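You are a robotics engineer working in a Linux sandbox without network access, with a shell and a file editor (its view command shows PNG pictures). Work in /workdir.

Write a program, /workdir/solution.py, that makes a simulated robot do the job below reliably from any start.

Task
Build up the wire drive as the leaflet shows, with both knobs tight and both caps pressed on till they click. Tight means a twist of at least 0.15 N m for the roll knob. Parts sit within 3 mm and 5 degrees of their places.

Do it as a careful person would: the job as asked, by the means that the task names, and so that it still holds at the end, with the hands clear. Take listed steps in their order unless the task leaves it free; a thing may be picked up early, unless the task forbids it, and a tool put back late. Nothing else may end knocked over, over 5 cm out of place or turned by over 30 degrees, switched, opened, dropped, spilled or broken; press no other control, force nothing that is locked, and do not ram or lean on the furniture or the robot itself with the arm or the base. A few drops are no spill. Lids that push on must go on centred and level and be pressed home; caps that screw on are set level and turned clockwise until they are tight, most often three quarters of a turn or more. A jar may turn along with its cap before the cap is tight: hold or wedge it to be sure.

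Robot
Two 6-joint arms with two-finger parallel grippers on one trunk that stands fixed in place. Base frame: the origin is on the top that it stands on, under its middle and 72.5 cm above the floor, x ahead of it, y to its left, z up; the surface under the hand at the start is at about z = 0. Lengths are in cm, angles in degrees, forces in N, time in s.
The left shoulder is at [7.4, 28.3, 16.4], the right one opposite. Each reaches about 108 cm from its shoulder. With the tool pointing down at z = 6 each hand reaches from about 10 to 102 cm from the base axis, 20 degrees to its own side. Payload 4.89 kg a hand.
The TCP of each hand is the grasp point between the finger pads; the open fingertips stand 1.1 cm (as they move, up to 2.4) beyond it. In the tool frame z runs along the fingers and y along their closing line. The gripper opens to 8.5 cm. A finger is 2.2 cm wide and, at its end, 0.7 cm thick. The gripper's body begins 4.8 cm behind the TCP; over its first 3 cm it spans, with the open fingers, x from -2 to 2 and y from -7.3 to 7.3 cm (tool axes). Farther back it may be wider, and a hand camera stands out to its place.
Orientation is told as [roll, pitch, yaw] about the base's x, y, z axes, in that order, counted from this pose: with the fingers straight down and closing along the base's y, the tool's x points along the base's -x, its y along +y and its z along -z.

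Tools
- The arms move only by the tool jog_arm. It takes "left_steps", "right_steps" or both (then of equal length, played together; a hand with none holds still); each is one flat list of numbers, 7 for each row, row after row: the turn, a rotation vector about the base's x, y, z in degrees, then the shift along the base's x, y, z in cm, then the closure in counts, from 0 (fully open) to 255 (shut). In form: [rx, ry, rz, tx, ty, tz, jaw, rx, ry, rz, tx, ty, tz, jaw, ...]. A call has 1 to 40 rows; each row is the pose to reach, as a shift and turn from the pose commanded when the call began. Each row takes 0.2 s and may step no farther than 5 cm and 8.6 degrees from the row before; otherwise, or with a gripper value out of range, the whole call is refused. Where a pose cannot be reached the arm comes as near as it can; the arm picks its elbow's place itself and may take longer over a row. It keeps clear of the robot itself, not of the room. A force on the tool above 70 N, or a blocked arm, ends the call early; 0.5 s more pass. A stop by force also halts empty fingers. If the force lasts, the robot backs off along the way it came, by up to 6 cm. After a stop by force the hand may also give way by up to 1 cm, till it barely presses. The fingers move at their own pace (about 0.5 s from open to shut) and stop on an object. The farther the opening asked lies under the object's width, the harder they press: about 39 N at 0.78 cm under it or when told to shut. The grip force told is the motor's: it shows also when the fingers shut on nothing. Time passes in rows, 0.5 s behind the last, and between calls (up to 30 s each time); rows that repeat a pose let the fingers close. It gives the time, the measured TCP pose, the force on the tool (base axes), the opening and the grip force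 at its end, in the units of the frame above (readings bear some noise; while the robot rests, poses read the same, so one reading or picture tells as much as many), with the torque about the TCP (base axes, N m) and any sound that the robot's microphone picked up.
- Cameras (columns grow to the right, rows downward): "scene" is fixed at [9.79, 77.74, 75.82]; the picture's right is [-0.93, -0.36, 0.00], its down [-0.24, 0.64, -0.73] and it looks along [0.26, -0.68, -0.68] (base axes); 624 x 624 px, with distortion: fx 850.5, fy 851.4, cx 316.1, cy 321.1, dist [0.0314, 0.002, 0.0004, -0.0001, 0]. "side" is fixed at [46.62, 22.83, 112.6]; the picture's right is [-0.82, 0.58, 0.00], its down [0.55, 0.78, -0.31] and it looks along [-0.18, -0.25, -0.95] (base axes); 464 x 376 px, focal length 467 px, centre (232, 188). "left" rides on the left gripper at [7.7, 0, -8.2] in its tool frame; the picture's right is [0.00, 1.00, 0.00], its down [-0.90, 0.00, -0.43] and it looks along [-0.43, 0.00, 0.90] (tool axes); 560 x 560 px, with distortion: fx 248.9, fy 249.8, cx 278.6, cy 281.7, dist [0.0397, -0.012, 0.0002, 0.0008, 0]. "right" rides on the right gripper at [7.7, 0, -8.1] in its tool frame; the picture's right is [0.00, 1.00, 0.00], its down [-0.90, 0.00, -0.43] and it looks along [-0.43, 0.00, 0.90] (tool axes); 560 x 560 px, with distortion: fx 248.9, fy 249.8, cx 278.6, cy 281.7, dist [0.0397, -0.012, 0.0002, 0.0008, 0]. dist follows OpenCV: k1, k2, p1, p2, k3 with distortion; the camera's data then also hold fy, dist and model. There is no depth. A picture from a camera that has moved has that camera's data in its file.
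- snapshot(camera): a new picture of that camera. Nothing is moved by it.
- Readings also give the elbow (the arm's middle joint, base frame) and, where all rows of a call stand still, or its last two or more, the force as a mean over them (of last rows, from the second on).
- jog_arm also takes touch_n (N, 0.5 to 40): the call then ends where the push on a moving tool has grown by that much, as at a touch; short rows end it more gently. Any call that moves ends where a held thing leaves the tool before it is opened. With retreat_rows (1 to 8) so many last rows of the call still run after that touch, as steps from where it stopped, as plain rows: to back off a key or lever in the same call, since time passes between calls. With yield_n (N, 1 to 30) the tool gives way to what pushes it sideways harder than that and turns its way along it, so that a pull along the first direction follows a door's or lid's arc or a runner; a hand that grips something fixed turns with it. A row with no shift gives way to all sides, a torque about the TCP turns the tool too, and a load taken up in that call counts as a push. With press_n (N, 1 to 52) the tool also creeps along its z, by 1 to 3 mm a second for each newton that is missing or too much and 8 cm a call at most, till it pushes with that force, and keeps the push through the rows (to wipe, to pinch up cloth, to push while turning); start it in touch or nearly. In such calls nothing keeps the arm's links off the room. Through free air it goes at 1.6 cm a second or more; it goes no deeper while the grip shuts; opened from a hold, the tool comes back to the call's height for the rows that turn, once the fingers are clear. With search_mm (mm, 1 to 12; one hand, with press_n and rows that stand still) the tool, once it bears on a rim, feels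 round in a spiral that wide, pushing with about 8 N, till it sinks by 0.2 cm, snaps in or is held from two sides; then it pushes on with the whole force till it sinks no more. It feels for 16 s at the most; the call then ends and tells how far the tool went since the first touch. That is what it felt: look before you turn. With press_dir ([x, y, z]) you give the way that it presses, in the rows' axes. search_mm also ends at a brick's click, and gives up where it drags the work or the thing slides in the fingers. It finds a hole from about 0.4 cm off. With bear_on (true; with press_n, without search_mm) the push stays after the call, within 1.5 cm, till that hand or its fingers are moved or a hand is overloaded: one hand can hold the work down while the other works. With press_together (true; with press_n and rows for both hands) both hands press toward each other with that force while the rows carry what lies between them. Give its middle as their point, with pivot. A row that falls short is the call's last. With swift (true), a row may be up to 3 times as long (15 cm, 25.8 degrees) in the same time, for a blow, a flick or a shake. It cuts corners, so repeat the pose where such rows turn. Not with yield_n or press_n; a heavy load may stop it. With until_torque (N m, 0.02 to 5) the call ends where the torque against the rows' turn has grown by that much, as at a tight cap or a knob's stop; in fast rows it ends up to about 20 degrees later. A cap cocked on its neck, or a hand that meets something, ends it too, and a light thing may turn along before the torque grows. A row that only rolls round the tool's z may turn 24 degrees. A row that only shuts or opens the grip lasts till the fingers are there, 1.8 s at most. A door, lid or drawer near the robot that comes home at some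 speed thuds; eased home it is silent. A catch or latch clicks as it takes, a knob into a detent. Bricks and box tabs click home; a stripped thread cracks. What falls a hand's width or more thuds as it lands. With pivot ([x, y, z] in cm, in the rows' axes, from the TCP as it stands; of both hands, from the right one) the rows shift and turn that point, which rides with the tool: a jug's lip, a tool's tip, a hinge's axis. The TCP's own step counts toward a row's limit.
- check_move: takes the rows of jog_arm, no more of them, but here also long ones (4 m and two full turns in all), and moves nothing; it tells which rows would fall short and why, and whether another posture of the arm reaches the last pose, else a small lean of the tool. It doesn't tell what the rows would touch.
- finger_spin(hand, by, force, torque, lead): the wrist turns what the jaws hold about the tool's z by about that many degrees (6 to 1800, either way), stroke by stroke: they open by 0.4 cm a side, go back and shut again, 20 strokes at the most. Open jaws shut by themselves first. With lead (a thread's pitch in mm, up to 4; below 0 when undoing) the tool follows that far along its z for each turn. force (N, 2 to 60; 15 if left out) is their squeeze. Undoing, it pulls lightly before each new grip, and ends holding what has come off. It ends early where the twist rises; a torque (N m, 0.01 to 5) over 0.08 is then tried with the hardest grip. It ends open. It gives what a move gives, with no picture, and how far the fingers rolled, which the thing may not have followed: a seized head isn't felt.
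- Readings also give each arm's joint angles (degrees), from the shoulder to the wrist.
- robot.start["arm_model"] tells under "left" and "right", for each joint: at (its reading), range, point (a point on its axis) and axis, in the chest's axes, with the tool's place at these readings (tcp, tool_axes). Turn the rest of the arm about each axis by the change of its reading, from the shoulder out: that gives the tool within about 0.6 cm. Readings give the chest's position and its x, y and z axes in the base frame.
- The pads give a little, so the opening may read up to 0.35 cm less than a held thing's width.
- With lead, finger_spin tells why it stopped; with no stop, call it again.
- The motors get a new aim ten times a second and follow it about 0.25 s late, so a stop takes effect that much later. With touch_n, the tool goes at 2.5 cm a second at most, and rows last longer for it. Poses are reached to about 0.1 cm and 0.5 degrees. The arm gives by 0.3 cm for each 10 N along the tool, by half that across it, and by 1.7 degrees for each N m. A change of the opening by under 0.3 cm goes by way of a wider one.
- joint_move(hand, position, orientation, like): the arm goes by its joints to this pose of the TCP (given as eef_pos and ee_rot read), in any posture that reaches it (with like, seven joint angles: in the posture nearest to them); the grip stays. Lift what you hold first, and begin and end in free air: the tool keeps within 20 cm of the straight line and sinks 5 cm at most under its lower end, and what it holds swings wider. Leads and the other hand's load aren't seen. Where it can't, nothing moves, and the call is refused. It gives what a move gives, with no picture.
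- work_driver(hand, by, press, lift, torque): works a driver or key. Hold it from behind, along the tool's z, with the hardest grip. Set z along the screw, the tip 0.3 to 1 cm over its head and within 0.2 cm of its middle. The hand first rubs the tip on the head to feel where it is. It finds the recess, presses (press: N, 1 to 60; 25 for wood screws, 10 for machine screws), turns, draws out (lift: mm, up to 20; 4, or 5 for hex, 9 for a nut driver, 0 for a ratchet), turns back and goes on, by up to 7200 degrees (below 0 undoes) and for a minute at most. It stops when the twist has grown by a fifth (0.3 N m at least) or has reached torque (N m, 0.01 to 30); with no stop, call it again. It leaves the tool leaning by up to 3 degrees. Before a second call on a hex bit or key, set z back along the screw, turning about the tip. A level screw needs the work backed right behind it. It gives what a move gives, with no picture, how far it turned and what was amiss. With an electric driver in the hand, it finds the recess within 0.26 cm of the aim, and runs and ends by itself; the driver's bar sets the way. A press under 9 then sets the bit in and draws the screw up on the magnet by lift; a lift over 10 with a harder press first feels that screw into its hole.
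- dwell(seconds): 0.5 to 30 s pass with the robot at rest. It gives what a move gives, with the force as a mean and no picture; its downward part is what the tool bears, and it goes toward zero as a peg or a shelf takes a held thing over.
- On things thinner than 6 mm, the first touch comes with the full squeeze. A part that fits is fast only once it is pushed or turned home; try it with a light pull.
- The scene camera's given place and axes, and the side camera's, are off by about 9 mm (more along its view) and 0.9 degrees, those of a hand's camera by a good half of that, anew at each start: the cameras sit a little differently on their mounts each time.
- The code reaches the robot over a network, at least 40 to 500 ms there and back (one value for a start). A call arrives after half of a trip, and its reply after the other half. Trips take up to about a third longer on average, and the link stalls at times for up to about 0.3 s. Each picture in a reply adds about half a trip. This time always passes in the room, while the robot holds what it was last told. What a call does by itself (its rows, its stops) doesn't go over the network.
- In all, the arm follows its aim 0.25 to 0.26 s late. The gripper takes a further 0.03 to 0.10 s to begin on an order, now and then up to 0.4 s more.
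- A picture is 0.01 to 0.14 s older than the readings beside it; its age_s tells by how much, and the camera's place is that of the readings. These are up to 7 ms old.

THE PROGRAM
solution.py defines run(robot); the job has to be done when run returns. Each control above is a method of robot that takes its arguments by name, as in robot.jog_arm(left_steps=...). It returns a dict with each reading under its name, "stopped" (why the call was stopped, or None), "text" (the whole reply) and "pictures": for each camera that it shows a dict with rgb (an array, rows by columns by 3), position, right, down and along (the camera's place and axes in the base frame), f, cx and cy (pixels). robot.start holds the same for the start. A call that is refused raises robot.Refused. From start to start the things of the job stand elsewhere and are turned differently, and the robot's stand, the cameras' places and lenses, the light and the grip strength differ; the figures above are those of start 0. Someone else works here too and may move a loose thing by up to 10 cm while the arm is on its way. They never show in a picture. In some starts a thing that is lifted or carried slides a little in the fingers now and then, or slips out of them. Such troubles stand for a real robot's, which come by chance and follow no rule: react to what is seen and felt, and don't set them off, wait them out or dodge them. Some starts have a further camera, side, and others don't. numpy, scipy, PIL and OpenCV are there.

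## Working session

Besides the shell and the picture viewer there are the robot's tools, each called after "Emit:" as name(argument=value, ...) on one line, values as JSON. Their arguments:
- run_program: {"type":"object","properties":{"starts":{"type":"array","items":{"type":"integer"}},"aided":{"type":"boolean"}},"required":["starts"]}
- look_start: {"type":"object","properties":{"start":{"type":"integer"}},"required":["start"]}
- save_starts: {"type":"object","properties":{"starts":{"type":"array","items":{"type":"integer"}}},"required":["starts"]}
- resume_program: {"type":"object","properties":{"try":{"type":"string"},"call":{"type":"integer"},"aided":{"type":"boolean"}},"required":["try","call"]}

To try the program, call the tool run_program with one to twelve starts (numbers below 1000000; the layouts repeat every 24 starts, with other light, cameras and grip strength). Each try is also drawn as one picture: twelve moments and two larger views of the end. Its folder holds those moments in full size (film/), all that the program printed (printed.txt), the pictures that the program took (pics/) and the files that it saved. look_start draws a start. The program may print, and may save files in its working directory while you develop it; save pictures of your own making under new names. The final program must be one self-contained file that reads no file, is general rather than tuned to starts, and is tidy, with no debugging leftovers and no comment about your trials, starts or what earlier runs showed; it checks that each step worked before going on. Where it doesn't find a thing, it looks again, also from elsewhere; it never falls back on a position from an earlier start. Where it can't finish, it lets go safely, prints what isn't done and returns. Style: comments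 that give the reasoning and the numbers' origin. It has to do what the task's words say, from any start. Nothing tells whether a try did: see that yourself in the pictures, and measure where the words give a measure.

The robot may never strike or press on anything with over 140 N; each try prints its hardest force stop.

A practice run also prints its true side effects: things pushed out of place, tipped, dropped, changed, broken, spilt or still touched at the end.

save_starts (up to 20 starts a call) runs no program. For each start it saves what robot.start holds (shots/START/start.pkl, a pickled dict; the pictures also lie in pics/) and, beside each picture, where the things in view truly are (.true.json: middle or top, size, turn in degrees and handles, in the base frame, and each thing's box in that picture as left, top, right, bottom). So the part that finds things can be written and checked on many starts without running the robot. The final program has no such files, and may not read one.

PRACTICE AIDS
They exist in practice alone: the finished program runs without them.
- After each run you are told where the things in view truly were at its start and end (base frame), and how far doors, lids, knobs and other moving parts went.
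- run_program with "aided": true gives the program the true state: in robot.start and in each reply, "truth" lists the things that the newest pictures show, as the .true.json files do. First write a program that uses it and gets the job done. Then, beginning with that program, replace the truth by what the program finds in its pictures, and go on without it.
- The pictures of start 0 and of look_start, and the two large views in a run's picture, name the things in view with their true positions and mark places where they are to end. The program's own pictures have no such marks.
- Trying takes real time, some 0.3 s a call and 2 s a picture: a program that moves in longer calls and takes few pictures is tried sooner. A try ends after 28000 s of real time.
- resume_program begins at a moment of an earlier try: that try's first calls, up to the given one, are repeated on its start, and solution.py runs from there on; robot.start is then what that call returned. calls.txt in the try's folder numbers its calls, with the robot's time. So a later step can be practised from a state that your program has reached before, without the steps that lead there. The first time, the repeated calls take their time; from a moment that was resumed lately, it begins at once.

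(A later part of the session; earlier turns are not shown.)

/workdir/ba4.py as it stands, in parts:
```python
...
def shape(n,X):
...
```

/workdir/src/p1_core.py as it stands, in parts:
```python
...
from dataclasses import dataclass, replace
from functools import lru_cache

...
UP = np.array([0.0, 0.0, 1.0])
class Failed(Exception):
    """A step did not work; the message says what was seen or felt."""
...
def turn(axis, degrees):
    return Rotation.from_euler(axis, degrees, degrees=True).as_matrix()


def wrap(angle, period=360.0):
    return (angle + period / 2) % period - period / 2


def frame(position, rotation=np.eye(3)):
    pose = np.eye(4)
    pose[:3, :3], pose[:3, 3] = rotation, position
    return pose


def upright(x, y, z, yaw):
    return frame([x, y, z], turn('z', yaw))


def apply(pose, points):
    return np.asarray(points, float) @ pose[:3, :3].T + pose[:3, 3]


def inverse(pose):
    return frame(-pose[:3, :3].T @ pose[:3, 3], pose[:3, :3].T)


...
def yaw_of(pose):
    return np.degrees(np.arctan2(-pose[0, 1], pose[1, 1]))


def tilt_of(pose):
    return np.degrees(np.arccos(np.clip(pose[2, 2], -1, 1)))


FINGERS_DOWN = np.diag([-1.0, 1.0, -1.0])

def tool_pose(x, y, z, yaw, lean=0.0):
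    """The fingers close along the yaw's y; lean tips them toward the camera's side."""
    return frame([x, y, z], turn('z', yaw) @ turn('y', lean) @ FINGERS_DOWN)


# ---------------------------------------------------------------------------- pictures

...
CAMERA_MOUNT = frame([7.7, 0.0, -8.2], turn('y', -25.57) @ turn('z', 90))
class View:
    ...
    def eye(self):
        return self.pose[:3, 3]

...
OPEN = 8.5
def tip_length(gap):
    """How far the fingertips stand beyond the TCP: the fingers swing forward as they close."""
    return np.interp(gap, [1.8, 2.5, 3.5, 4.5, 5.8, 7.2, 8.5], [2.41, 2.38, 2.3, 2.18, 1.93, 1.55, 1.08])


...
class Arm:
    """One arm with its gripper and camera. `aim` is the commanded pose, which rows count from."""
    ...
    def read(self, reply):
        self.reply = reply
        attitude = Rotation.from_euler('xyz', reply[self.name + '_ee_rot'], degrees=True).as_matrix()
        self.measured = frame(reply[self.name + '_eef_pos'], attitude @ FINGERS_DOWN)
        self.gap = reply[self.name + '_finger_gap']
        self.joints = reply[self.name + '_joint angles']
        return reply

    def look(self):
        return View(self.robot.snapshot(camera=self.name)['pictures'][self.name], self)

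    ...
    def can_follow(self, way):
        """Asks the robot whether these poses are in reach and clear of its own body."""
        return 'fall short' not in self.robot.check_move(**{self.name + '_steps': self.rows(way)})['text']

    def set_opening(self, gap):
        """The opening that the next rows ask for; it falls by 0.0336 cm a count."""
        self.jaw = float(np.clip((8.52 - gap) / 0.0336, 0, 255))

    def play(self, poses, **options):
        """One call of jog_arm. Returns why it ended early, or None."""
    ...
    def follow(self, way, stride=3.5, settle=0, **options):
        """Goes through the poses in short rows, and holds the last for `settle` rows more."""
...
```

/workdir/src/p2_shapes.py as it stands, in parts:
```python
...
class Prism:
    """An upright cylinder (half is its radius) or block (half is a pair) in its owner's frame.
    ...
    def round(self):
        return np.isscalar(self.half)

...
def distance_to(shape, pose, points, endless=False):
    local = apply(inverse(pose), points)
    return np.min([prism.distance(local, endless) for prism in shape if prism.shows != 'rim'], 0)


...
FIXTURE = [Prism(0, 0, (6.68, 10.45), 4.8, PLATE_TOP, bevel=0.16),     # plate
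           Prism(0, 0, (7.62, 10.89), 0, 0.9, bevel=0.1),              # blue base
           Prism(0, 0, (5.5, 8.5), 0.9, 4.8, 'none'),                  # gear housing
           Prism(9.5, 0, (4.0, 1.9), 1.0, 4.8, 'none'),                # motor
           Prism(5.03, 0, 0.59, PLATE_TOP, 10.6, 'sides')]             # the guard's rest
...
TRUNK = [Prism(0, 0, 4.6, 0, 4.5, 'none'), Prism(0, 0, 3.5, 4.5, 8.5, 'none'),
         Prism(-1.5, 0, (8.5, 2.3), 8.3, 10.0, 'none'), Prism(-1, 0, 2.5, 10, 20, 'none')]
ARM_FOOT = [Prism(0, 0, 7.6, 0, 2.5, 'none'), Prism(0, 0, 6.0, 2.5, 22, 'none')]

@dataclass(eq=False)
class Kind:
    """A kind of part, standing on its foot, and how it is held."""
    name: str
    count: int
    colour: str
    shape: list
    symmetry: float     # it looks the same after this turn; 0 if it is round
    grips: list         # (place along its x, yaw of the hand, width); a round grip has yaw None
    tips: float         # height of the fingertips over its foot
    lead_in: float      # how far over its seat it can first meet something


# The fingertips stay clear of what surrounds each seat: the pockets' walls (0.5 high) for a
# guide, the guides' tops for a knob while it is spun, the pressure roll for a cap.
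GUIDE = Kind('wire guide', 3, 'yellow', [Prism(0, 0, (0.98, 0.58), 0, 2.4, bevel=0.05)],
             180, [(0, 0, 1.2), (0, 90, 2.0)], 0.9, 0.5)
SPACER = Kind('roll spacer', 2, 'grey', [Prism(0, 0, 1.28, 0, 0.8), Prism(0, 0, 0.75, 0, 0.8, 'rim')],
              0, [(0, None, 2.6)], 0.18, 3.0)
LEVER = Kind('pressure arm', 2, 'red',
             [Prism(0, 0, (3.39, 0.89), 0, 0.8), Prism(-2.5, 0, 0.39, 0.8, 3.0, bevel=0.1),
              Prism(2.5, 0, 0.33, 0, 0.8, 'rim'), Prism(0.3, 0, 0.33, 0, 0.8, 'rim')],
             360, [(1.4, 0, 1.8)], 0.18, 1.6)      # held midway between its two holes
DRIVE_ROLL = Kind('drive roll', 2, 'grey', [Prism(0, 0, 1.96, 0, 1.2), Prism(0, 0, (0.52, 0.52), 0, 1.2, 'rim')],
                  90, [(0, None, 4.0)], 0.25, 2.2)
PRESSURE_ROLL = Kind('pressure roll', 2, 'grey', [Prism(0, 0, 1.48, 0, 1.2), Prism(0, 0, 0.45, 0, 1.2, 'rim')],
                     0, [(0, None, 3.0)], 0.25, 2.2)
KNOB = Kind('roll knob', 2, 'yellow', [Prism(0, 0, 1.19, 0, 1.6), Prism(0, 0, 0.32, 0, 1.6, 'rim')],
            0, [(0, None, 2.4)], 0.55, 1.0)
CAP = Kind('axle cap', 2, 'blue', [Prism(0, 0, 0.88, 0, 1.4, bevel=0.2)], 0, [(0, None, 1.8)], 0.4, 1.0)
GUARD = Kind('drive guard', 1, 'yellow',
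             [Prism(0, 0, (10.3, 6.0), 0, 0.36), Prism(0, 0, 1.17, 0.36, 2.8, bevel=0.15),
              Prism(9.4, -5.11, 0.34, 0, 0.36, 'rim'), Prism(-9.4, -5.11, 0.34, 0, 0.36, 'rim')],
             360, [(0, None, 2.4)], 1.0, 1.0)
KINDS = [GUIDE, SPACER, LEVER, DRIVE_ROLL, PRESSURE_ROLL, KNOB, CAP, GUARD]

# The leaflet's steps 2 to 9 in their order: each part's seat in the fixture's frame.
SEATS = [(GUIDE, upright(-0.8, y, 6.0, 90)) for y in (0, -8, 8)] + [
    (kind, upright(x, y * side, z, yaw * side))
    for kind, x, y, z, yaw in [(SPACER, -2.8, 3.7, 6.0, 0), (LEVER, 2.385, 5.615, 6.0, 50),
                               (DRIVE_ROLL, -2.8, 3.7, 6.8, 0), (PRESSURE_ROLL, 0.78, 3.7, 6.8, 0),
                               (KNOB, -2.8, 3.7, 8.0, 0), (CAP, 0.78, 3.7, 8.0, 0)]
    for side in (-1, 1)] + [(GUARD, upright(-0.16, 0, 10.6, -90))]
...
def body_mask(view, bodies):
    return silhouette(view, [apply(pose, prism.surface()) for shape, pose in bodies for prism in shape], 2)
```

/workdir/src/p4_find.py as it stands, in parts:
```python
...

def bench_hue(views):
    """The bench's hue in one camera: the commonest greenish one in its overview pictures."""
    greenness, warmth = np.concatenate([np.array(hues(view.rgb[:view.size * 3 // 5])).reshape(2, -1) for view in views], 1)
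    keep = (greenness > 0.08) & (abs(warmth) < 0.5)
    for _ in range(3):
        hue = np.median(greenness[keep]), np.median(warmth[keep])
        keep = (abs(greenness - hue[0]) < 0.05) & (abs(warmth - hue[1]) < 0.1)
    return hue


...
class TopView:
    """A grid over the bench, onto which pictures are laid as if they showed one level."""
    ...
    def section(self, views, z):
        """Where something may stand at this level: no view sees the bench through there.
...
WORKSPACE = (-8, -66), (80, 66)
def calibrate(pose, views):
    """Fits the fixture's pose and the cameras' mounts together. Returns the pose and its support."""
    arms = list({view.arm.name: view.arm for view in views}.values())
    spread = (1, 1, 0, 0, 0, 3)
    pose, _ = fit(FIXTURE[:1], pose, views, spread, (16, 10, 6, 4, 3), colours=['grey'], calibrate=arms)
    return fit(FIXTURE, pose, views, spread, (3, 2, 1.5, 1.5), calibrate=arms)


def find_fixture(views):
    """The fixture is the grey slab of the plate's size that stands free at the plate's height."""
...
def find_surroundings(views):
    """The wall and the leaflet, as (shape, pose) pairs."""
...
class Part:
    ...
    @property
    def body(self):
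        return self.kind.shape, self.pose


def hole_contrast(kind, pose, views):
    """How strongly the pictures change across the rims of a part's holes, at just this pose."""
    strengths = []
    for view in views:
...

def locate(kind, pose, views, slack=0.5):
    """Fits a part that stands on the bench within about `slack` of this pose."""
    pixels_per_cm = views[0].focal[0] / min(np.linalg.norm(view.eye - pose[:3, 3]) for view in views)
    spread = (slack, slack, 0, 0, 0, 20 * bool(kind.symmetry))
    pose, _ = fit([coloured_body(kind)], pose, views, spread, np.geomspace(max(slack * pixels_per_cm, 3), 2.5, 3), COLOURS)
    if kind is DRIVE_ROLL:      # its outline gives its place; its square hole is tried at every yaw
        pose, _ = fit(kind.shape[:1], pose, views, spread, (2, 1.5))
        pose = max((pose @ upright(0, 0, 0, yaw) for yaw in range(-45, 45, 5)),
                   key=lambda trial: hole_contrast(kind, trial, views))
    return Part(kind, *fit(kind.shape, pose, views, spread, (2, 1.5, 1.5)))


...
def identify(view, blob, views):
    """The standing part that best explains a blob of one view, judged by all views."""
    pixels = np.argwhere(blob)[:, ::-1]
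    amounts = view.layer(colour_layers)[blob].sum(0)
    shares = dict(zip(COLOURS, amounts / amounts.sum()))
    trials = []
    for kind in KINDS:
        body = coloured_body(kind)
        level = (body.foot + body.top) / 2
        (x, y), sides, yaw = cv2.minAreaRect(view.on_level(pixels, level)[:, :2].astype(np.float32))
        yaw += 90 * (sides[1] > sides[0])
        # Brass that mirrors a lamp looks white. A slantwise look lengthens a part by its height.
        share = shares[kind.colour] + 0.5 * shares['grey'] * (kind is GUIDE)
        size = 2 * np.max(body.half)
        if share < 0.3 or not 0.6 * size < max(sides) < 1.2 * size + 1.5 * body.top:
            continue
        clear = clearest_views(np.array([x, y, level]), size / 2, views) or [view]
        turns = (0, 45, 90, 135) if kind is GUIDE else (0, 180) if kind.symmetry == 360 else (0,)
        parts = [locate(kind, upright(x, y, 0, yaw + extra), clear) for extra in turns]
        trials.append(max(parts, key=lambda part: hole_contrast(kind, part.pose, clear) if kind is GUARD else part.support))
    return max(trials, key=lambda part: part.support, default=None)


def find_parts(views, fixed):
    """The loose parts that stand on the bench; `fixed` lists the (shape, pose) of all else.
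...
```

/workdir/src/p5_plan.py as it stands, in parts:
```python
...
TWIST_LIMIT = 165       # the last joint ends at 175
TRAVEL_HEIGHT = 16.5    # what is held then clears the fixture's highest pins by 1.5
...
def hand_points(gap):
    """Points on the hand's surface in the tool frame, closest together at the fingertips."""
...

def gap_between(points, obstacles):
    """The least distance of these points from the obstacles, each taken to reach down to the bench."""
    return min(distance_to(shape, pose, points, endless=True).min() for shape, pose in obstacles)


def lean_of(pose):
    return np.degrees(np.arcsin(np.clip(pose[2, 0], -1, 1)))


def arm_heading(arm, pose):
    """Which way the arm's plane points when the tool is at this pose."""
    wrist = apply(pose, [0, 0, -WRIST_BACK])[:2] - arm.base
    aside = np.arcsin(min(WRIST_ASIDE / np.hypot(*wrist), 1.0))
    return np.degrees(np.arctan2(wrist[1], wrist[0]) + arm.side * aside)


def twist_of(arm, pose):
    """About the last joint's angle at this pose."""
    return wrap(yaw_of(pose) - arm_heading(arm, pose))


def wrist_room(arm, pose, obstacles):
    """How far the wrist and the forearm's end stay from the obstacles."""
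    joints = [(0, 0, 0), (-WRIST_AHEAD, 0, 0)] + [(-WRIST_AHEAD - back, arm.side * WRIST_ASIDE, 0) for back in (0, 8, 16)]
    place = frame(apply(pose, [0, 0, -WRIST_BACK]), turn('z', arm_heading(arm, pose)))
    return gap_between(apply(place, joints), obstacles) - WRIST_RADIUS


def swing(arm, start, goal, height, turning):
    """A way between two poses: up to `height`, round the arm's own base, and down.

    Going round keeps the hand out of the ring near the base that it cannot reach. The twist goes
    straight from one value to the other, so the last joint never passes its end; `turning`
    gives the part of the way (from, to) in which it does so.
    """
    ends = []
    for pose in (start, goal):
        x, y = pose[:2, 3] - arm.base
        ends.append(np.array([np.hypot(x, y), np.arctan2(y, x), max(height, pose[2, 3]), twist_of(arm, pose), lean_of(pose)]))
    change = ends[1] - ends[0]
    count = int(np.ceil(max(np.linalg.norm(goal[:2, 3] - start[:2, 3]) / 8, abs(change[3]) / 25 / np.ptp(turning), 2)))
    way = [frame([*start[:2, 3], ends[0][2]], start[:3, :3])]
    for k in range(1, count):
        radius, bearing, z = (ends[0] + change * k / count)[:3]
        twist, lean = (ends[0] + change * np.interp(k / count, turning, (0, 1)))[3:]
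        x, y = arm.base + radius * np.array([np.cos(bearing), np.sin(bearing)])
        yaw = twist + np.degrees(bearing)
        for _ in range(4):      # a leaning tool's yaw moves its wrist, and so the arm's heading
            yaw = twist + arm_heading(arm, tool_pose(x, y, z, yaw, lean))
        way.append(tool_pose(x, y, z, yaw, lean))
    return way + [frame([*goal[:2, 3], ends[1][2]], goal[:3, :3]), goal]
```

View /workdir/v/a.png

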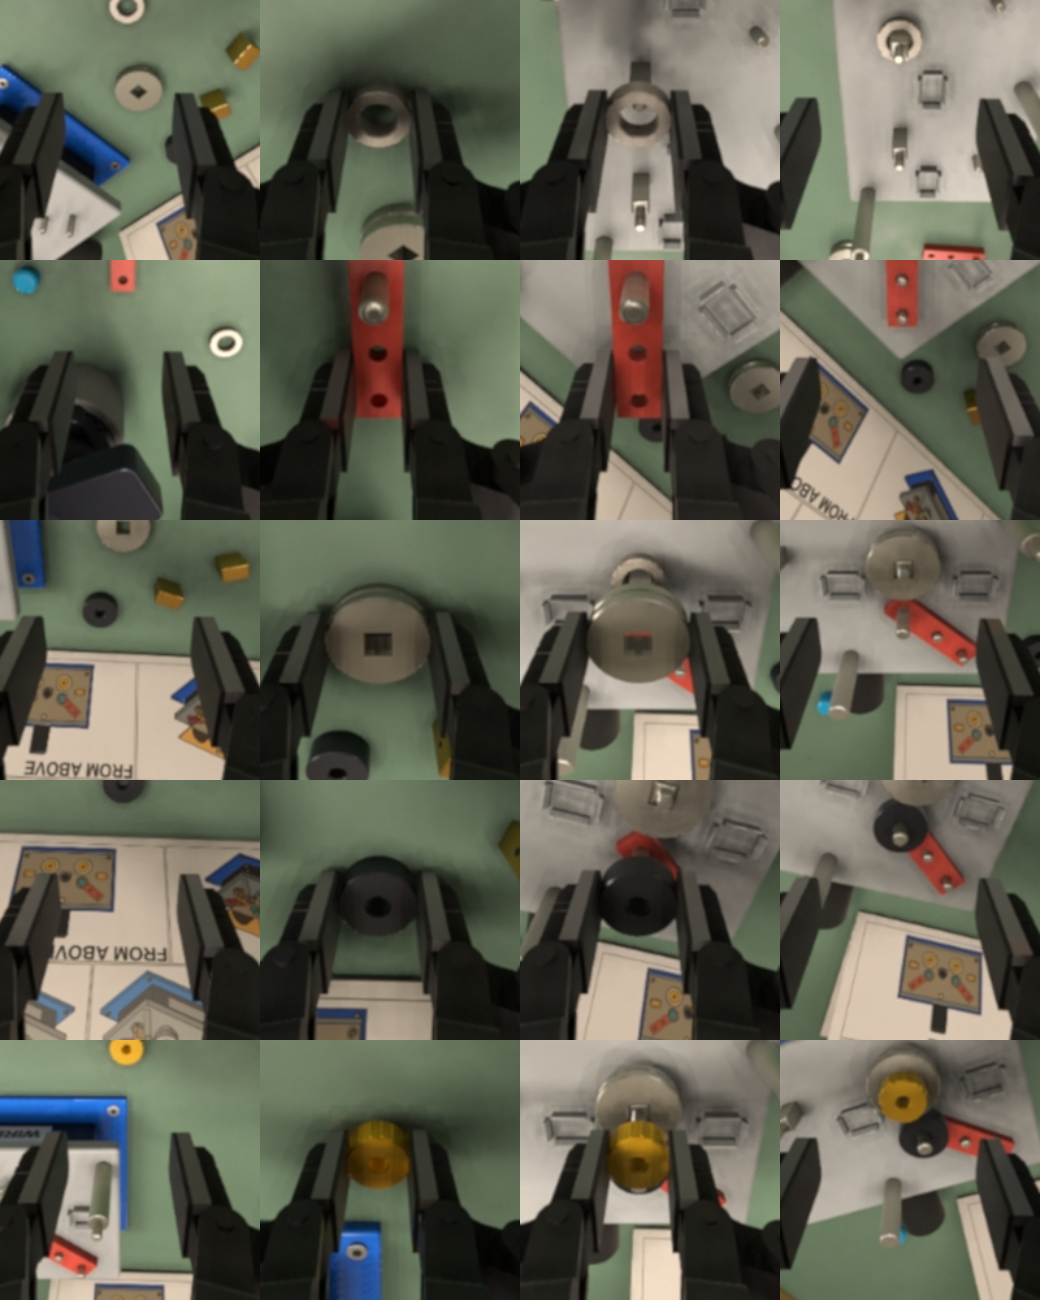

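```bash
cd /workdir; python3 - <<'E'
import re
def sub(f,a,b):
    s=open(f).read(); assert s.count(a)==1,(f,a,s.count(a)); open(f,'w').write(s.replace(a,b))
f='src/p1_core.py'
sub(f,'''def apply(pose, points):''','''def lifted(pose, height):
    return frame(height * UP) @ pose


def apply(pose, points):''')
sub(f,'''FINGERS_DOWN = np.diag''','''def difference(first, second):
    """How far two poses lie apart, in cm and in degrees."""
    change = inverse(first) @ second
    return np.linalg.norm(change[:3, 3]), np.degrees(Rotation.from_matrix(change[:3, :3]).magnitude())


FINGERS_DOWN = np.diag''')
s=open(f).read()
s+='''
    def move(self, way, **options):
        """Follows a way through free air; to be stopped on it is a failure."""
        stopped = self.follow(way, **options)
        if stopped:
            raise Failed(f'the {self.name} arm did not get through: {stopped}')

    def align(self, pose):
        """Comes to rest at the pose. The readings are finer than the arm's aim, so it corrects by them."""
        self.move([pose], stride=1.0, settle=2)
        for _ in range(3):
            self.aim = self.measured.copy()
            shift, angle = difference(self.measured, pose)
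            if shift < 0.03 and angle < 0.25:
                return
            self.move([pose], stride=1.0, settle=1)

    def grip(self, gap):
        """Sets the fingers where the hand is; a gap of 0 is the hardest grip."""
        self.set_opening(gap)
        self.play([self.aim] * 2)
'''
open(f,'w').write(s)

f='src/p2_shapes.py'
sub(f,"Prism(9.5, 0, (4.0, 1.9), 1.0, 4.8, 'none'),                # motor","Prism(8.9, 0, (3.4, 1.9), 1.0, 4.8, 'none'),                # motor")
s=open(f).read()
a=s.index('@dataclass(eq=False)\nclass Kind'); b=s.index('KINDS = [')
s=s[:a]+'''@dataclass(eq=False)
class Grip:
    """A way to hold a part, in the part's frame."""
    width: float
    tips: float             # height of the fingertips over its foot
    yaws: tuple = tuple(range(0, 360, 15))      # of the hand; a round thing takes any
    along: float = 0.0      # place along its x
    exact: bool = True      # if not, it only serves to bring the part to a better place


@dataclass(eq=False)
class Kind:
    """A kind of part, standing on its foot, and how it is held."""
    name: str
    colour: str
    shape: list
    symmetry: float     # it looks the same after this turn; 0 if it is round
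    grips: list
    lead_in: float      # how far over its seat it can first meet something


# The fingertips stay clear of what surrounds each seat: the pockets' walls (0.5 high) for a
# guide, the guides' tops for a knob while it is spun, the pressure roll for a cap. A pressure arm
# is held midway between its two holes, or fetched by its axle.
GUIDE = Kind('wire guide', 'yellow', [Prism(0, 0, (0.98, 0.58), 0, 2.4, bevel=0.05)], 180,
             [Grip(1.2, 0.9, (0, 180)), Grip(2.0, 0.9, (90, 270)), Grip(2.3, 0.6, exact=False)], 0.5)
SPACER = Kind('roll spacer', 'grey', [Prism(0, 0, 1.28, 0, 0.8), Prism(0, 0, 0.75, 0, 0.8, 'rim')], 0,
              [Grip(2.6, 0.18)], 3.0)
LEVER = Kind('pressure arm', 'red',
             [Prism(0, 0, (3.39, 0.89), 0, 0.8), Prism(-2.5, 0, 0.39, 0.8, 3.0, bevel=0.1),
              Prism(2.5, 0, 0.33, 0, 0.8, 'rim'), Prism(0.3, 0, 0.33, 0, 0.8, 'rim')], 360,
             [Grip(1.8, 0.18, (0, 180), 1.4), Grip(0.8, 1.2, along=-2.5, exact=False)], 1.6)
DRIVE_ROLL = Kind('drive roll', 'grey', [Prism(0, 0, 1.96, 0, 1.2), Prism(0, 0, (0.52, 0.52), 0, 1.2, 'rim')], 90,
                  [Grip(4.0, 0.25)], 2.2)
PRESSURE_ROLL = Kind('pressure roll', 'grey', [Prism(0, 0, 1.48, 0, 1.2), Prism(0, 0, 0.45, 0, 1.2, 'rim')], 0,
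                     [Grip(3.0, 0.25)], 2.2)
KNOB = Kind('roll knob', 'yellow', [Prism(0, 0, 1.19, 0, 1.6), Prism(0, 0, 0.32, 0, 1.6, 'rim')], 0,
            [Grip(2.4, 0.55)], 1.0)
CAP = Kind('axle cap', 'blue', [Prism(0, 0, 0.88, 0, 1.4, bevel=0.2)], 0, [Grip(1.8, 0.4)], 1.0)
GUARD = Kind('drive guard', 'yellow',
             [Prism(0, 0, (10.3, 6.0), 0, 0.36), Prism(0, 0, 1.17, 0.36, 2.8, bevel=0.15),
              Prism(9.4, -5.11, 0.34, 0, 0.36, 'rim'), Prism(-9.4, -5.11, 0.34, 0, 0.36, 'rim')], 360,
             [Grip(2.4, 1.0)], 1.0)
'''+s[b:]
open(f,'w').write(s)

f='src/p4_find.py'
sub(f,'''@dataclass(eq=False)
class Part:''','''def bare_spots(views):
    """Points of a 2 cm grid round which the pictures show 3 cm of bare bench."""
    top = TopView(*WORKSPACE, 0.5)
    bare = cv2.erode((top.section(views, 0.2)[0] < 0.3).astype(np.uint8), np.ones((13, 13)), borderValue=0)
    return top.points[::4, ::4][bare[::4, ::4] > 0]


@dataclass(eq=False)
class Part:''')
sub(f,'''    def body(self):
        return self.kind.shape, self.pose
''','''    def body(self):
        return self.kind.shape, self.pose

    @property
    def surface(self):
        return apply(self.pose, np.vstack([prism.surface() for prism in self.kind.shape]))
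''')
sub(f,'''def locate(kind, pose, views, slack=0.5):
    """Fits a part that stands on the bench within about `slack` of this pose."""
''','''def locate(kind, pose, views):
    """Finds a part that stands near this pose. A guide's outline tells little of its yaw: all are tried."""
    parts = [fit_standing(kind, pose @ upright(0, 0, 0, yaw), views) for yaw in range(0, 180, 20 if kind is GUIDE else 180)]
    return max(parts, key=lambda part: part.support)


def fit_standing(kind, pose, views, slack=0.5):
    """Fits a part that stands on the bench within about `slack` of this pose."""
''')
sub(f,'''        turns = (0, 45, 90, 135) if kind is GUIDE else (0, 180) if kind.symmetry == 360 else (0,)
''','''        turns = (0, 180) if kind.symmetry == 360 else (0,)
''')

f='src/p5_plan.py'
s=open(f).read()
a=s.index('def gap_between'); b=s.index('def lean_of')
s=s[:a]+'''def gaps(points, obstacles):
    """How far each point is from the obstacles, each of which is taken to reach down to the bench."""
    return np.min([distance_to(shape, pose, points, endless=True) for shape, pose in obstacles], 0)


def gap_between(points, obstacles):
    return gaps(points, obstacles).min()


'''+s[b:]
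a=s.index('def swing')
s=s[:a]+'''def hand_room(tool, gap, obstacles):
    return gap_between(apply(tool, hand_points(round(gap, 1))), obstacles)


def in_sight(tool, point, obstacles):
    """Whether the hand's camera has a free line of sight to this point."""
    return gap_between(np.linspace(point, apply(tool, CAMERA_MOUNT[:3, 3]), 15), obstacles) > 0.5


def drawn_back(pose, height):
    """The pose drawn back along the fingers till it is at least this high."""
    return pose @ frame([0, 0, min((height - pose[2, 3]) / pose[2, 2], 0)])


def swing(arm, goal, height, turning):
    """A way to the goal: back out to `height`, round the arm's own base, and in again.

    Going round keeps the hand out of the ring near the base that it cannot reach. The twist goes
    straight from one value to the other, so the last joint never passes its end; `turning`
    gives the part of the way (from, to) in which it does so.
    """
    first, last = drawn_back(arm.aim, height), drawn_back(goal, height)
    ends = []
    for pose, near in ((first, arm.joints[-1]), (last, 0)):
        x, y = pose[:2, 3] - arm.base
        twist = near + wrap(twist_of(arm, pose) - near)
        ends.append(np.array([np.hypot(x, y), np.arctan2(y, x), pose[2, 3], twist, lean_of(pose)]))
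    change = ends[1] - ends[0]
    count = int(np.ceil(max(difference(first, last)[0] / 6, abs(change[3]) / 25 / np.ptp(turning), 2)))
    way = [first]
    for k in range(1, count):
        radius, bearing, z = (ends[0] + change * k / count)[:3]
        twist, lean = (ends[0] + change * np.interp(k / count, turning, (0, 1)))[3:]
        x, y = arm.base + radius * np.array([np.cos(bearing), np.sin(bearing)])
        yaw = twist + np.degrees(bearing)
        for _ in range(4):      # a leaning tool's yaw moves its wrist, and so the arm's heading
            yaw = twist + arm_heading(arm, tool_pose(x, y, z, yaw, lean))
        way.append(tool_pose(x, y, z, yaw, lean))
    return way + [last, goal]


def clear_ways(arm, goal, obstacles, load=np.zeros((0, 3)), lowest=TRAVEL_HEIGHT):
    """The swings to the goal on which hand, wrist and load (points in the tool frame) touch nothing."""
    points = np.vstack([hand_points(round(arm.gap, 1))[::3], load])

    def room(pose):
        return min(gap_between(apply(pose, points), obstacles), wrist_room(arm, pose, obstacles))

    for height in sorted({lowest, TRAVEL_HEIGHT, 24, 33}):
        for turning in ((0, 1), (0.5, 1), (0, 0.5)):
            way = swing(arm, goal, height, turning)
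            # Where a way begins or ends close to something, it may stay as close.
            needed = min(1.2, room(way[0]) - 0.2, room(way[-2]) - 0.2)
            if all(room(pose) > needed for pose in way[1:-2]):
                yield way


# ---------------------------------------------------------------------------- choosing a grasp

HOVER = 3.5         # this far over a grasp the fingertips clear the tallest loose part (3.0)
PLAY = 0.6          # the least by which the fingers open wider than a part
# The least lean toward its own base with which a hand gets down so near to that base, by check_move.
REACH_RADIUS, REACH_LEAN = (13, 15, 19, 25, 25.5), (50, 35, 20, 20, 0)


@dataclass(eq=False)
class Grasp:
    arm: Arm
    part: Part
    grip: Grip
    yaw: float          # of the hand, in the part's frame
    lean: float
    room: float = 0.0   # round the hand
    merit: float = 0.0

    @property
    def tool(self):
        """The fingers are 2.2 wide: leaning, they take the part with their low corners."""
        x, y, z = apply(self.part.pose, [self.grip.along, 0, self.grip.tips])
        back = 0.83 * min(self.lean / 30, 1)
        tips = tool_pose(x, y, z + (1.1 - back) * np.sin(np.radians(self.lean)), yaw_of(self.part.pose) + self.yaw, self.lean)
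        return tips @ frame([back, 0, -tip_length(self.grip.width)])

    @property
    def hold(self):
        """The part's pose in the tool frame."""
        return inverse(self.tool) @ self.part.pose


def suits(arm, tool):
    """A first guess at whether the arm gets to this pose; check_move has the last word."""
    x, y = tool[:2, 3] - arm.base
    least = np.interp(np.hypot(x, y), REACH_RADIUS, REACH_LEAN)
    outward = abs(wrap(yaw_of(tool) - np.degrees(np.arctan2(y, x)))) < 50
    return abs(twist_of(arm, tool)) < TWIST_LIMIT and (least == 0 or outward and lean_of(tool) > least - 8)


def grasps(arms, part, obstacles, grips, leans):
    """All grasps of a part that leave the hand room, each with its merit."""
    for grip in grips:
        for yaw in grip.yaws:
            for lean in leans:
                options = [Grasp(arm, part, grip, yaw, lean) for arm in arms]
                tool = options[0].tool
                options = [grasp for grasp in options if suits(grasp.arm, tool) and wrist_room(grasp.arm, tool, obstacles) > 0.5]
                room = hand_room(tool, grip.width + PLAY, obstacles) if options else 0
                if room > 0.15:
                    seen = in_sight(lifted(tool, HOVER), apply(part.pose, [grip.along, 0, 1]), obstacles)
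                    for grasp in options:
                        stretch = np.linalg.norm(tool[:2, 3] - grasp.arm.base)
                        yield replace(grasp, room=room, merit=min(room, 1.0) + 0.6 * seen + 0.2 * grip.exact - 0.006 * lean
                                      - 0.004 * max(stretch, 35) - 0.0005 * abs(twist_of(grasp.arm, tool)))


def seating(kind, seat, hold, yaw):
    """The tool pose that puts a held part on its seat, as near to this yaw as its symmetry allows."""
    extra = wrap(yaw - yaw_of(seat @ inverse(hold)))
    if kind.symmetry:
        extra -= wrap(extra, kind.symmetry)
    return seat @ upright(0, 0, 0, extra) @ inverse(hold)
'''
open(f,'w').write(s)
E
cat > src/p6_job.py <<'E'


# ---------------------------------------------------------------------------- the job

# Tool poses (x, y to the arm's own side, z, yaw, lean) from which the two cameras cover the bench.
OVERVIEW = [(42, 36, 32, 0, 0), (28, 36, 30, 0, 25), (24, 13, 30, 0, 25), (42, 13, 32, 0, 0)]
# Tool poses in the fixture's frame that show it, and the bench round it, from several sides.
CLOSE_UPS = [(0, 0, 17, -90, 0), (0, 0, 17, 0, 0), (0, 0, 17, 90, 0), (1, 0, 22, 0, 25)]


class Job:
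    """What is known to stand where, and the steps that change it."""

    def __init__(self, robot):
        self.robot = robot
        self.arms = [Arm(robot, name) for name in ('left', 'right')]
        self.own_body = [(TRUNK, np.eye(4))] + [(ARM_FOOT, frame([*arm.base, 0])) for arm in self.arms]
        self.fixed = list(self.own_body)
        self.fixture = self.spots = None
        self.loose, self.seated = [], []
        self.held = None        # the grasp of what is in the hand
        self.hold = None        # and that part's pose in the tool frame

    def obstacles(self, without=None):
        return self.fixed + [part.body for part in self.loose + self.seated if part is not without]

    # ------------------------------------------------------------------------ getting about

    def travel(self, arm, goal, lowest=TRAVEL_HEIGHT):
        load = Part(self.held.part.kind, self.hold).surface if self.held else np.zeros((0, 3))
        for way in islice(clear_ways(arm, goal, self.obstacles(), load, lowest), 6):
            if arm.can_follow(way):
                return arm.move(way)
        raise Failed(f'the {arm.name} arm has no clear way to {goal[:3, 3].round()}')

    def park(self, arm):
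        """High up and well to its own side, where it is out of the other arm's way."""
        goal = tool_pose(*arm.base + [36, 17 * arm.side], 36, 0)
        if difference(arm.aim, goal)[0] > 1:
            self.travel(arm, goal)

    def use(self, arm):
        for other in self.arms:
            if other is not arm:
                self.park(other)

    def reaches(self, arm, tool):
        """Whether the arm can come down to this pose from above."""
        self.use(arm)
        way = next(clear_ways(arm, lifted(tool, HOVER), self.obstacles()), None)
        return way is not None and arm.can_follow(way + [tool])

    def first_in_reach(self, options):
        """The best of the (merit, arm, tool poses, result) options whose poses the arm can reach."""
        refused = []
        for _, arm, tools, result in sorted(options, key=lambda option: -option[0]):
            if not any(arm is other and np.all(np.less(difference(tool, pose), (2, 14)))
                       for tool in tools for other, pose in refused):
                blocked = next((tool for tool in tools if not self.reaches(arm, tool)), None)
                if blocked is None:
                    return result
                refused.append((arm, blocked))
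        return None

    # ------------------------------------------------------------------------ looking

    def look_from(self, arm, poses):
        self.use(arm)
        arm.set_opening(OPEN)
        views = []
        for pose in poses:
            if self.reaches(arm, pose):
                self.travel(arm, pose)
                arm.move([pose], settle=2)      # a picture is up to 0.14 s older than its pose
                views.append(arm.look())
        return views

    def survey(self):
        """Finds the fixture, its surroundings and the loose parts, and calibrates both cameras."""
        views = []
        for arm in self.arms:
            own = self.look_from(arm, [tool_pose(x, y * arm.side, z, yaw, lean) for x, y, z, yaw, lean in OVERVIEW])
            arm.bench_hue = bench_hue(own)
            views += own
        fixture, surroundings = find_fixture(views), find_surroundings(views)
        if fixture is None:
            raise Failed('the fixture is not to be seen')
        self.fixed = self.own_body + surroundings + [(FIXTURE, fixture)]
        for arm in self.arms[::-1]:
            views += self.look_from(arm, [fixture @ tool_pose(*pose) for pose in CLOSE_UPS])
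        self.fixture, support = calibrate(fixture, views)
        self.fixed[-1] = FIXTURE, self.fixture
        self.spots = bare_spots(views)
        found = sorted(find_parts(views, self.fixed + [part.body for part in self.seated]), key=lambda part: -part.support)
        self.loose = []
        for kind, _ in SEATS[len(self.seated):]:
            self.loose += [part for part in found if part.kind is kind and part not in self.loose][:1]

    # ------------------------------------------------------------------------ picking up

    def plan_direct(self, kind, seat):
        """An upright grasp that also leaves the hand room at the seat, with the hand's yaw there."""
        options, rooms = [], {}
        for part in self.loose:
            if part.kind is not kind:
                continue
            obstacles = self.obstacles(part)
            for grasp in grasps(self.arms, part, obstacles, [grip for grip in kind.grips if grip.exact], [0]):
                for extra in range(0, 360, kind.symmetry or 15):
                    goal = seat @ upright(0, 0, 0, extra) @ inverse(grasp.hold)
                    key = grasp.grip, (grasp.yaw + extra) % 360
                    if key not in rooms:
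                        rooms[key] = hand_room(goal, grasp.grip.width + PLAY, obstacles)
                    if rooms[key] > 0.05 and suits(grasp.arm, goal):
                        turning = abs(twist_of(grasp.arm, goal) - twist_of(grasp.arm, grasp.tool))
                        merit = grasp.merit + 1.5 * min(rooms[key], 0.5) - 0.001 * turning + 0.1 * (grasp.arm.aim[2, 3] < 30)
                        options.append((merit, grasp.arm, [grasp.tool, goal], (grasp, yaw_of(goal))))
        return self.first_in_reach(options)

    def plan_fetch(self, kind):
        """Any grasp, leaning if need be, that gets a part of this kind out of a cramped place."""
        return self.first_in_reach(
            (grasp.merit, grasp.arm, [grasp.tool], grasp) for part in self.loose if part.kind is kind
            for grasp in grasps(self.arms, part, self.obstacles(part), kind.grips, (0, 20, 35, 50, 60)))

    def pick(self, grasp):
        """Takes the part up. Returns False if a close look shows that the grasp needs a new plan."""
        arm, grip, part = grasp.arm, grasp.grip, grasp.part
        self.use(arm)
        arm.set_opening(grip.width + np.clip(2 * grasp.room, PLAY, 1.4))
        self.travel(arm, lifted(grasp.tool, HOVER))
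        arm.move([arm.aim], settle=2)
        view = arm.look()
        view.hidden = body_mask(view, self.fixed)
        seen = locate(part.kind, part.pose, [view])
        if seen.support < 0.4:
            raise Failed(f'the {part.kind.name} is not where it was')
        change = wrap(yaw_of(seen.pose) - yaw_of(part.pose), part.kind.symmetry or 1e-9)
        shift = np.linalg.norm(seen.pose[:3, 3] - part.pose[:3, 3])
        part.pose = upright(*seen.pose[:3, 3], yaw_of(part.pose) + change)
        if shift > 0.5 or abs(change) > 8:
            return False
        arm.align(lifted(grasp.tool, HOVER))
        if arm.follow([grasp.tool], stride=0.5, settle=1, touch_n=6):
            raise Failed(f'the fingers met something over the {part.kind.name}')
        arm.align(grasp.tool)
        arm.grip(0)
        if not (grip.width - 0.35 if grip.exact else 0.4) < arm.gap < grip.width + 0.25:
            arm.grip(grip.width + PLAY)
            raise Failed(f'the fingers shut to {arm.gap} cm on the {part.kind.name}')
        self.loose.remove(part)
        self.held, self.hold = grasp, inverse(arm.measured) @ part.pose
        # The fingers have drawn the part to their middle, and squared it if it has flat sides.
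        if len(grip.yaws) == 2:
            self.hold[:3, :3] = grasp.hold[:3, :3]
        self.hold[1, 3] = grasp.hold[1, 3]
        self.first_look = arm.look()
        arm.move(self.way_up(arm), stride=1.5)
        return True

    def way_up(self, arm):
        """Straight up, unless the part lies under something: then it is first drawn out sideways."""
        obstacles = self.obstacles()
        load = Part(self.held.part.kind, self.hold).surface
        start = lifted(arm.aim, 0.2)
        if gap_between(apply(start, load), obstacles) < 0.3:
            points = np.vstack([hand_points(round(arm.gap, 1)), load])
            start = max((frame(turn('z', way) @ [1.2, 0, 0]) @ start for way in range(0, 360, 15)),
                        key=lambda pose: gap_between(apply(pose, points), obstacles))
        return [lifted(arm.aim, 0.2), start, lifted(start, HOVER - 0.2)]

    def let_go(self, arm):
        arm.grip(arm.gap + PLAY)
        self.held = None

    def set_down(self):
        """Puts the held part on a bare spot where it can be gripped from all sides."""
        arm, kind = self.held.arm, self.held.part.kind
        obstacles = self.obstacles()
        spots = np.c_[self.spots, np.zeros(len(self.spots))]
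        room = gaps(spots, obstacles) - np.linalg.norm(kind.shape[0].half)
        stretch = np.linalg.norm(self.spots - arm.base, axis=1)
        rating = (np.minimum(room, 7) - 0.05 * np.linalg.norm(spots - arm.aim[:3, 3], axis=1)
                  - 10 * ((stretch < 32) | (stretch > 65) | (np.linalg.norm(spots, axis=1) < 20)))
        options = []
        for k in np.argsort(-rating)[:24:3]:
            for yaw in range(0, 360, 30):
                tool = upright(*spots[k], yaw) @ inverse(self.held.hold)
                if suits(arm, tool) and wrist_room(arm, tool, obstacles) > 0.5:
                    merit = min(hand_room(tool, arm.gap + PLAY, obstacles), 2) + 0.3 * rating[k]
                    options.append((merit - 0.003 * abs(twist_of(arm, tool) - arm.joints[-1]), arm, [tool], tool))
        tool = self.first_in_reach(options)
        if tool is None:
            raise Failed(f'there is no room to set the {kind.name} down')
        self.travel(arm, lifted(tool, HOVER), lowest=8)
        arm.follow([lifted(tool, -0.1)], stride=0.3, settle=1, touch_n=5)
        pose = arm.measured @ self.hold
        self.let_go(arm)
        self.loose.append(Part(kind, upright(*pose[:2, 3], 0, yaw_of(pose))))
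        arm.move([lifted(arm.aim, HOVER)], stride=1.5)

    # ------------------------------------------------------------------------ putting in

    def insert(self, seat, yaw):
        arm, kind = self.held.arm, self.held.part.kind
        goal = seating(kind, seat, self.hold, yaw)
        hover = lifted(goal, kind.lead_in + 0.5)
        self.travel(arm, hover)
        arm.align(hover)
        self.second_look = arm.look()
        # 0.3 past the seat the arm pushes with 10 N, by its given stiffness.
        arm.follow([lifted(goal, -0.3)], stride=0.15, settle=1, touch_n=10)
        heard = arm.reply['text']
        if kind is KNOB:
            self.screw_on(arm, goal)
        elif kind is CAP:
            self.press_on(arm, goal, heard)
        else:
            if arm.measured[2, 3] - goal[2, 3] > 0.15:
                arm.play([arm.aim] * 3, press_n=12, search_mm=4)
            if arm.measured[2, 3] - goal[2, 3] > 0.15:
                raise Failed(f'the {kind.name} does not go down onto its seat')
        self.let_go(arm)
        arm.move([lifted(arm.aim, 1), drawn_back(arm.aim, TRAVEL_HEIGHT - 2)], stride=1.5, settle=2)
        self.third_look = arm.look()
        self.seated.append(Part(kind, seat))

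    def screw_on(self, arm, goal):
        for _ in range(4):
            reply = arm.read(self.robot.finger_spin(hand=arm.name, by=1440, force=20, torque=0.25, lead=1.0))
            arm.aim = arm.measured.copy()
            if 'twist' in reply['text']:
                break
        else:
            raise Failed('the roll knob turns without getting tight')
        arm.gap = self.held.grip.width

    def press_on(self, arm, goal, heard):
        if 'snap' not in heard:
            arm.play([arm.aim] * 6, press_n=22)
            if 'snap' not in arm.reply['text']:
                raise Failed('the axle cap did not click')

    def install(self, kind, seat):
        for _ in range(5):
            plan = self.plan_direct(kind, seat)
            if plan:
                if self.pick(plan[0]):
                    return self.insert(seat, plan[1])
                continue
            grasp = self.plan_fetch(kind)
            if grasp is None:
                raise Failed(f'no {kind.name} is within reach')
            if self.pick(grasp):
                self.set_down()
        raise Failed(f'no {kind.name} could be taken up')

    def tidy_up(self):
        """After a failure: whatever is still held goes back on the bench."""
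        if self.held:
            arm = self.held.arm
            if arm.gap > 0.4:
                self.set_down()
            self.held = None

    def build(self):
        fresh = False
        failures = 0
        while len(self.seated) < len(SEATS) and failures < 4:
            try:
                if not fresh:
                    self.tidy_up()
                    self.survey()
                    fresh = True
                kind, seat = SEATS[len(self.seated)]
                self.install(kind, self.fixture @ seat)
                failures = 0
            except Failed as why:
                print(f'Trouble: {why}.')
                fresh, failures = False, failures + 1
        for arm in self.arms:
            self.park(arm)


def run(robot):
    Job(robot).build()
E
sed -i 's/^from functools import lru_cache/from functools import lru_cache\nfrom itertools import islice/' src/p1_core.py
cat > src/dev_log.py <<'E'


import pickle, sys, time, traceback
LOG=[]; TRACE=open('trace.txt','w'); STATE={'truth':{}, 'calls':0,'t':0}
def note(*a): print('[%d %.0f]'%(STATE['calls'],STATE['t']),*a,file=TRACE,flush=True)
def P(T): return '(%.2f %.2f %.2f|%.1f %.1f)'%(*T[:3,3],yaw_of(T),min(tilt_of(T),180-tilt_of(T)))
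class Spy:
    Refused=None
    def __init__(s,r): s.r=r; s.start=r.start; s.Refused=r.Refused
    def __getattr__(s,n):
        f=getattr(s.r,n)
        def call(**k):
            o=f(**k); STATE['calls']+=1; STATE['t']=o.get('time',STATE['t']); STATE['last']=o
            ex=[l for l in o['text'].split('\n') if not l.startswith(('time','chest','left_','right_')) and 'joints allow' not in l and 'every row' not in l]
            if n!='snapshot' and (ex or 'touch_n' in k or 'press_n' in k):
                h=k.get('hand') or ('left' if 'left_steps' in k else 'right')
                note('   ',n,{a:b for a,b in k.items() if 'steps' not in a},o.get(h+'_eef_pos',''),o.get(h+'_force',''),o.get(h+'_finger_gap',''),[e[:230].replace("the force on the tool changed by as much as was asked; the commanded pose now lies on the row's line, as far along as the tool got",'touch') for e in ex])
            return o
        return call
_look=Arm.look
def look(s):
    v=_look(s); o=STATE['last']; J=STATE['job']; pic=dict(o['pictures'][s.name]); pic['rgb']=cv2.imencode('.png',np.asarray(pic['rgb']).astype(np.uint8))[1]
    LOG.append(dict(tag=sys._getframe(1).f_code.co_name,call=STATE['calls'],hand=s.name,pic=pic,truth=o.get('truth'),tool=v.tool,gap=v.gap,mount=s.mount.copy(),hue=getattr(s,'bench_hue',None),
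        fixture=J.fixture,step=len(J.seated),hold=None if not J.held else J.hold.copy(),kind=J.held.part.kind.name if J.held else None))
    if J.held and o.get('truth'):
        T=v.tool@J.hold; k=J.held.part.kind; c=apply(T,[0,0,max(p.top for p in k.shape)/2])
        t=min([t for t in o['truth'] if t['name']==k.name] or [None],key=lambda t:0 if t is None else np.linalg.norm(t['centre']-c))
        if t: note('    look',len(LOG)-1,'held err(tool)',(v.tool[:3,:3].T@(t['centre']-c)).round(2),'yaw %.0f'%wrap(t['yaw']-yaw_of(T),k.symmetry or 1e-9),'tilt',t['tilt'])
    return v
Arm.look=look
def traced(name,show):
    f=getattr(Job,name)
    def g(s,*a,**k):
        t0=time.process_time()
        try: r=f(s,*a,**k)
        except Failed as e:
            note(name,'FAILED',e); raise
        m=show(s,r,*a)
        if m is not None: note(name,m,'cpu %.1f'%(time.process_time()-t0))
        return r
    setattr(Job,name,g)
def G(g): return '%s %s %s w%.1f tool%s room %.2f'%(g.arm.name,g.part.kind.name,P(g.part.pose),g.grip.width,P(g.tool),g.room)
traced('survey',lambda s,r,*a:'F%s %d loose %s'%(P(s.fixture),len(s.loose),[(p.kind.name.split()[-1],round(float(p.pose[0,3])),round(float(p.pose[1,3])),round(float(p.support),2)) for p in s.loose]))
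traced('plan_direct',lambda s,r,*a:'none' if r is None else G(r[0])+' yaw %.0f'%r[1])
traced('plan_fetch',lambda s,r,*a:'none' if r is None else G(r))
traced('pick',lambda s,r,g:'%s %s gap %.2f'%(r,P(g.part.pose),g.arm.gap))
traced('set_down',lambda s,r,*a:P(s.loose[-1].pose))
traced('insert',lambda s,r,*a:'SEATED %d'%len(s.seated))
_init=Job.__init__
def init(s,r): STATE['job']=s; _init(s,r)
Job.__init__=init
_run=run
def run(robot):
    try: _run(Spy(robot))
    except Exception: note(traceback.format_exc()); raise
    finally:
        pickle.dump(LOG,open('log.pkl','wb')); print('seated',len(STATE['job'].seated),'t',STATE['t'],'calls',STATE['calls'])
E
cat > mk.sh <<'E'
#!/bin/sh
cd /workdir; cat src/p*.py $(for x in "$@"; do echo src/dev_$x.py; done) > solution.py; python3 -m pyflakes solution.py 2>/dev/null; python3 -c "import ast;ast.parse(open('solution.py').read())"; wc -l solution.py
E
chmod +x mk.sh; ./mk.sh log; python3 t2.py 010_start1 010_start16 010_start14 2>&1 | tail -20
```

```text
1338 solution.py
010_start1 16 F [30.78  0.  ] -0.01 sup 0.77 wall 68.9 -0.5 leaf [46. 22.] -3 t 2 4
   err [0.04 0.01] [0.04 0.04] []
010_start16 16 F [ 35.76 -19.98] 0.03 sup 0.79 wall 73.5 -0.0 leaf [52.5 -0.5] -2 t 2 4
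   err [0.   0.01] [0.05 0.04] []
010_start14 16 F [30.76 -5.02] -0.04 sup 0.77 wall 68.5 -0.0 leaf [48. 12.] -2 t 2 3
   err [-0.   -0.01] [0.05 0.04] []
wire guide [0.76, 0.77, 0.81, 0.81, 0.83, 0.84] 0.83
roll spacer [0.76, 0.79, 0.82, 0.83, 0.85, 0.88] 0.825
drive roll [0.81, 0.81, 0.83, 0.83, 0.84, 0.84] 0.83
pressure arm [0.76, 0.76, 0.81, 0.81, 0.83, 0.83] 0.81
pressure roll [0.7, 0.72, 0.72, 0.79, 0.79, 0.8] 0.755
drive guard [0.76, 0.79, 0.83] 0.79
roll knob [0.69, 0.7, 0.72, 0.74, 0.76, 0.79] 0.73
axle cap [0.67, 0.71, 0.73, 0.79, 0.84, 0.86] 0.76
```

Emit:
run_program(starts=[0], aided=true)

```text
start 0: the program crashed; ended at 59 s after 82 calls; force stops 0; side effects: none; picture: runs/012_start0/film.png
truly, at the start (base frame, cm): wire guide middle [35.4, 25.8, 1.2], turned -77.0 degrees; wire guide middle [17.5, 22.4, 1.2], turned -33.0 degrees; wire guide middle [37.9, 21.1, 1.2], turned 71.0 degrees; roll spacer middle [26.6, 21.8, 0.4], turned -59.0 degrees; drive roll middle [32.4, 17.4, 0.6], turned 1.0 degrees; pressure arm middle [11.0, 11.8, 1.5], turned -116.0 degrees; pressure roll middle [40.0, 15.6, 0.6], turned 32.0 degrees; roll spacer middle [15.2, 0.9, 0.4], turned 17.0 degrees; drive roll middle [21.9, -25.9, 0.6], turned -174.0 degrees; pressure arm middle [33.7, -25.6, 1.5], turned 175.0 degrees; pressure roll middle [27.9, -34.3, 0.6], turned 45.0 degrees; drive guard middle [52.1, -25.8, 1.4], turned 12.0 degrees; roll knob middle [18.5, 10.9, 0.8], turned 13.0 degrees; axle cap middle [3.4, 12.6, 0.7], turned -160.0 degrees; roll knob middle [14.5, -14.7, 0.8], turned 111.0 degrees; axle cap middle [46.5, -3.9, 0.7], turned 105.0 degrees
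truly, at the end (base frame, cm): wire guide middle [35.4, 25.8, 1.2], turned -77.0 degrees; wire guide middle [17.5, 22.4, 1.2], turned -33.0 degrees; wire guide middle [37.9, 21.1, 1.2], turned 71.0 degrees; roll spacer middle [26.6, 21.8, 0.4], turned -59.0 degrees; drive roll middle [32.4, 17.4, 0.6], turned 1.0 degrees; pressure arm middle [11.0, 11.8, 1.5], turned -116.0 degrees; pressure roll middle [40.0, 15.6, 0.6], turned 32.0 degrees; roll spacer middle [15.2, 0.9, 0.4], turned 17.0 degrees; drive roll middle [21.9, -25.9, 0.6], turned -174.0 degrees; pressure arm middle [33.7, -25.6, 1.5], turned 175.0 degrees; pressure roll middle [27.9, -34.3, 0.6], turned 45.0 degrees; drive guard middle [52.1, -25.8, 1.4], turned 12.0 degrees; roll knob middle [18.5, 10.9, 0.8], turned 13.0 degrees; axle cap middle [3.4, 12.6, 0.7], turned -160.0 degrees; roll knob middle [14.5, -14.7, 0.8], turned 111.0 degrees; axle cap middle [46.5, -3.9, 0.7], turned 105.0 degrees
Trouble: the right arm has no clear way to [ 42. -59.  36.].
Trouble: the right arm has no clear way to [ 42. -59.  36.].
Trouble: the right arm has no clear way to [ 42. -59.  36.].
Trouble: the right arm has no clear way to [ 42. -59.  36.].
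seated 0 t 50.0 calls 82
Traceback (most recent call last):
  File "solution.py", line 1335, in run
    try: _run(Spy(robot))
         ~~~~^^^^^^^^^^^^
  File "solution.py", line 1281, in run
    Job(robot).build()
    ~~~~~~~~~~~~~~~~^^
  File "solution.py", line 1277, in build
    self.park(arm)
    ~~~~~~~~~^^^^^
  File "solution.py", line 1035, in park
    self.travel(arm, goal)
    ~~~~~~~~~~~^^^^^^^^^^^
  File "solution.py", line 1029, in travel
    raise Failed(f'the {arm.name} arm has no clear way to {goal[:3, 3].round()}')
<run_path>.Failed: the right arm has no clear way to [ 42. -59.  36.]
```

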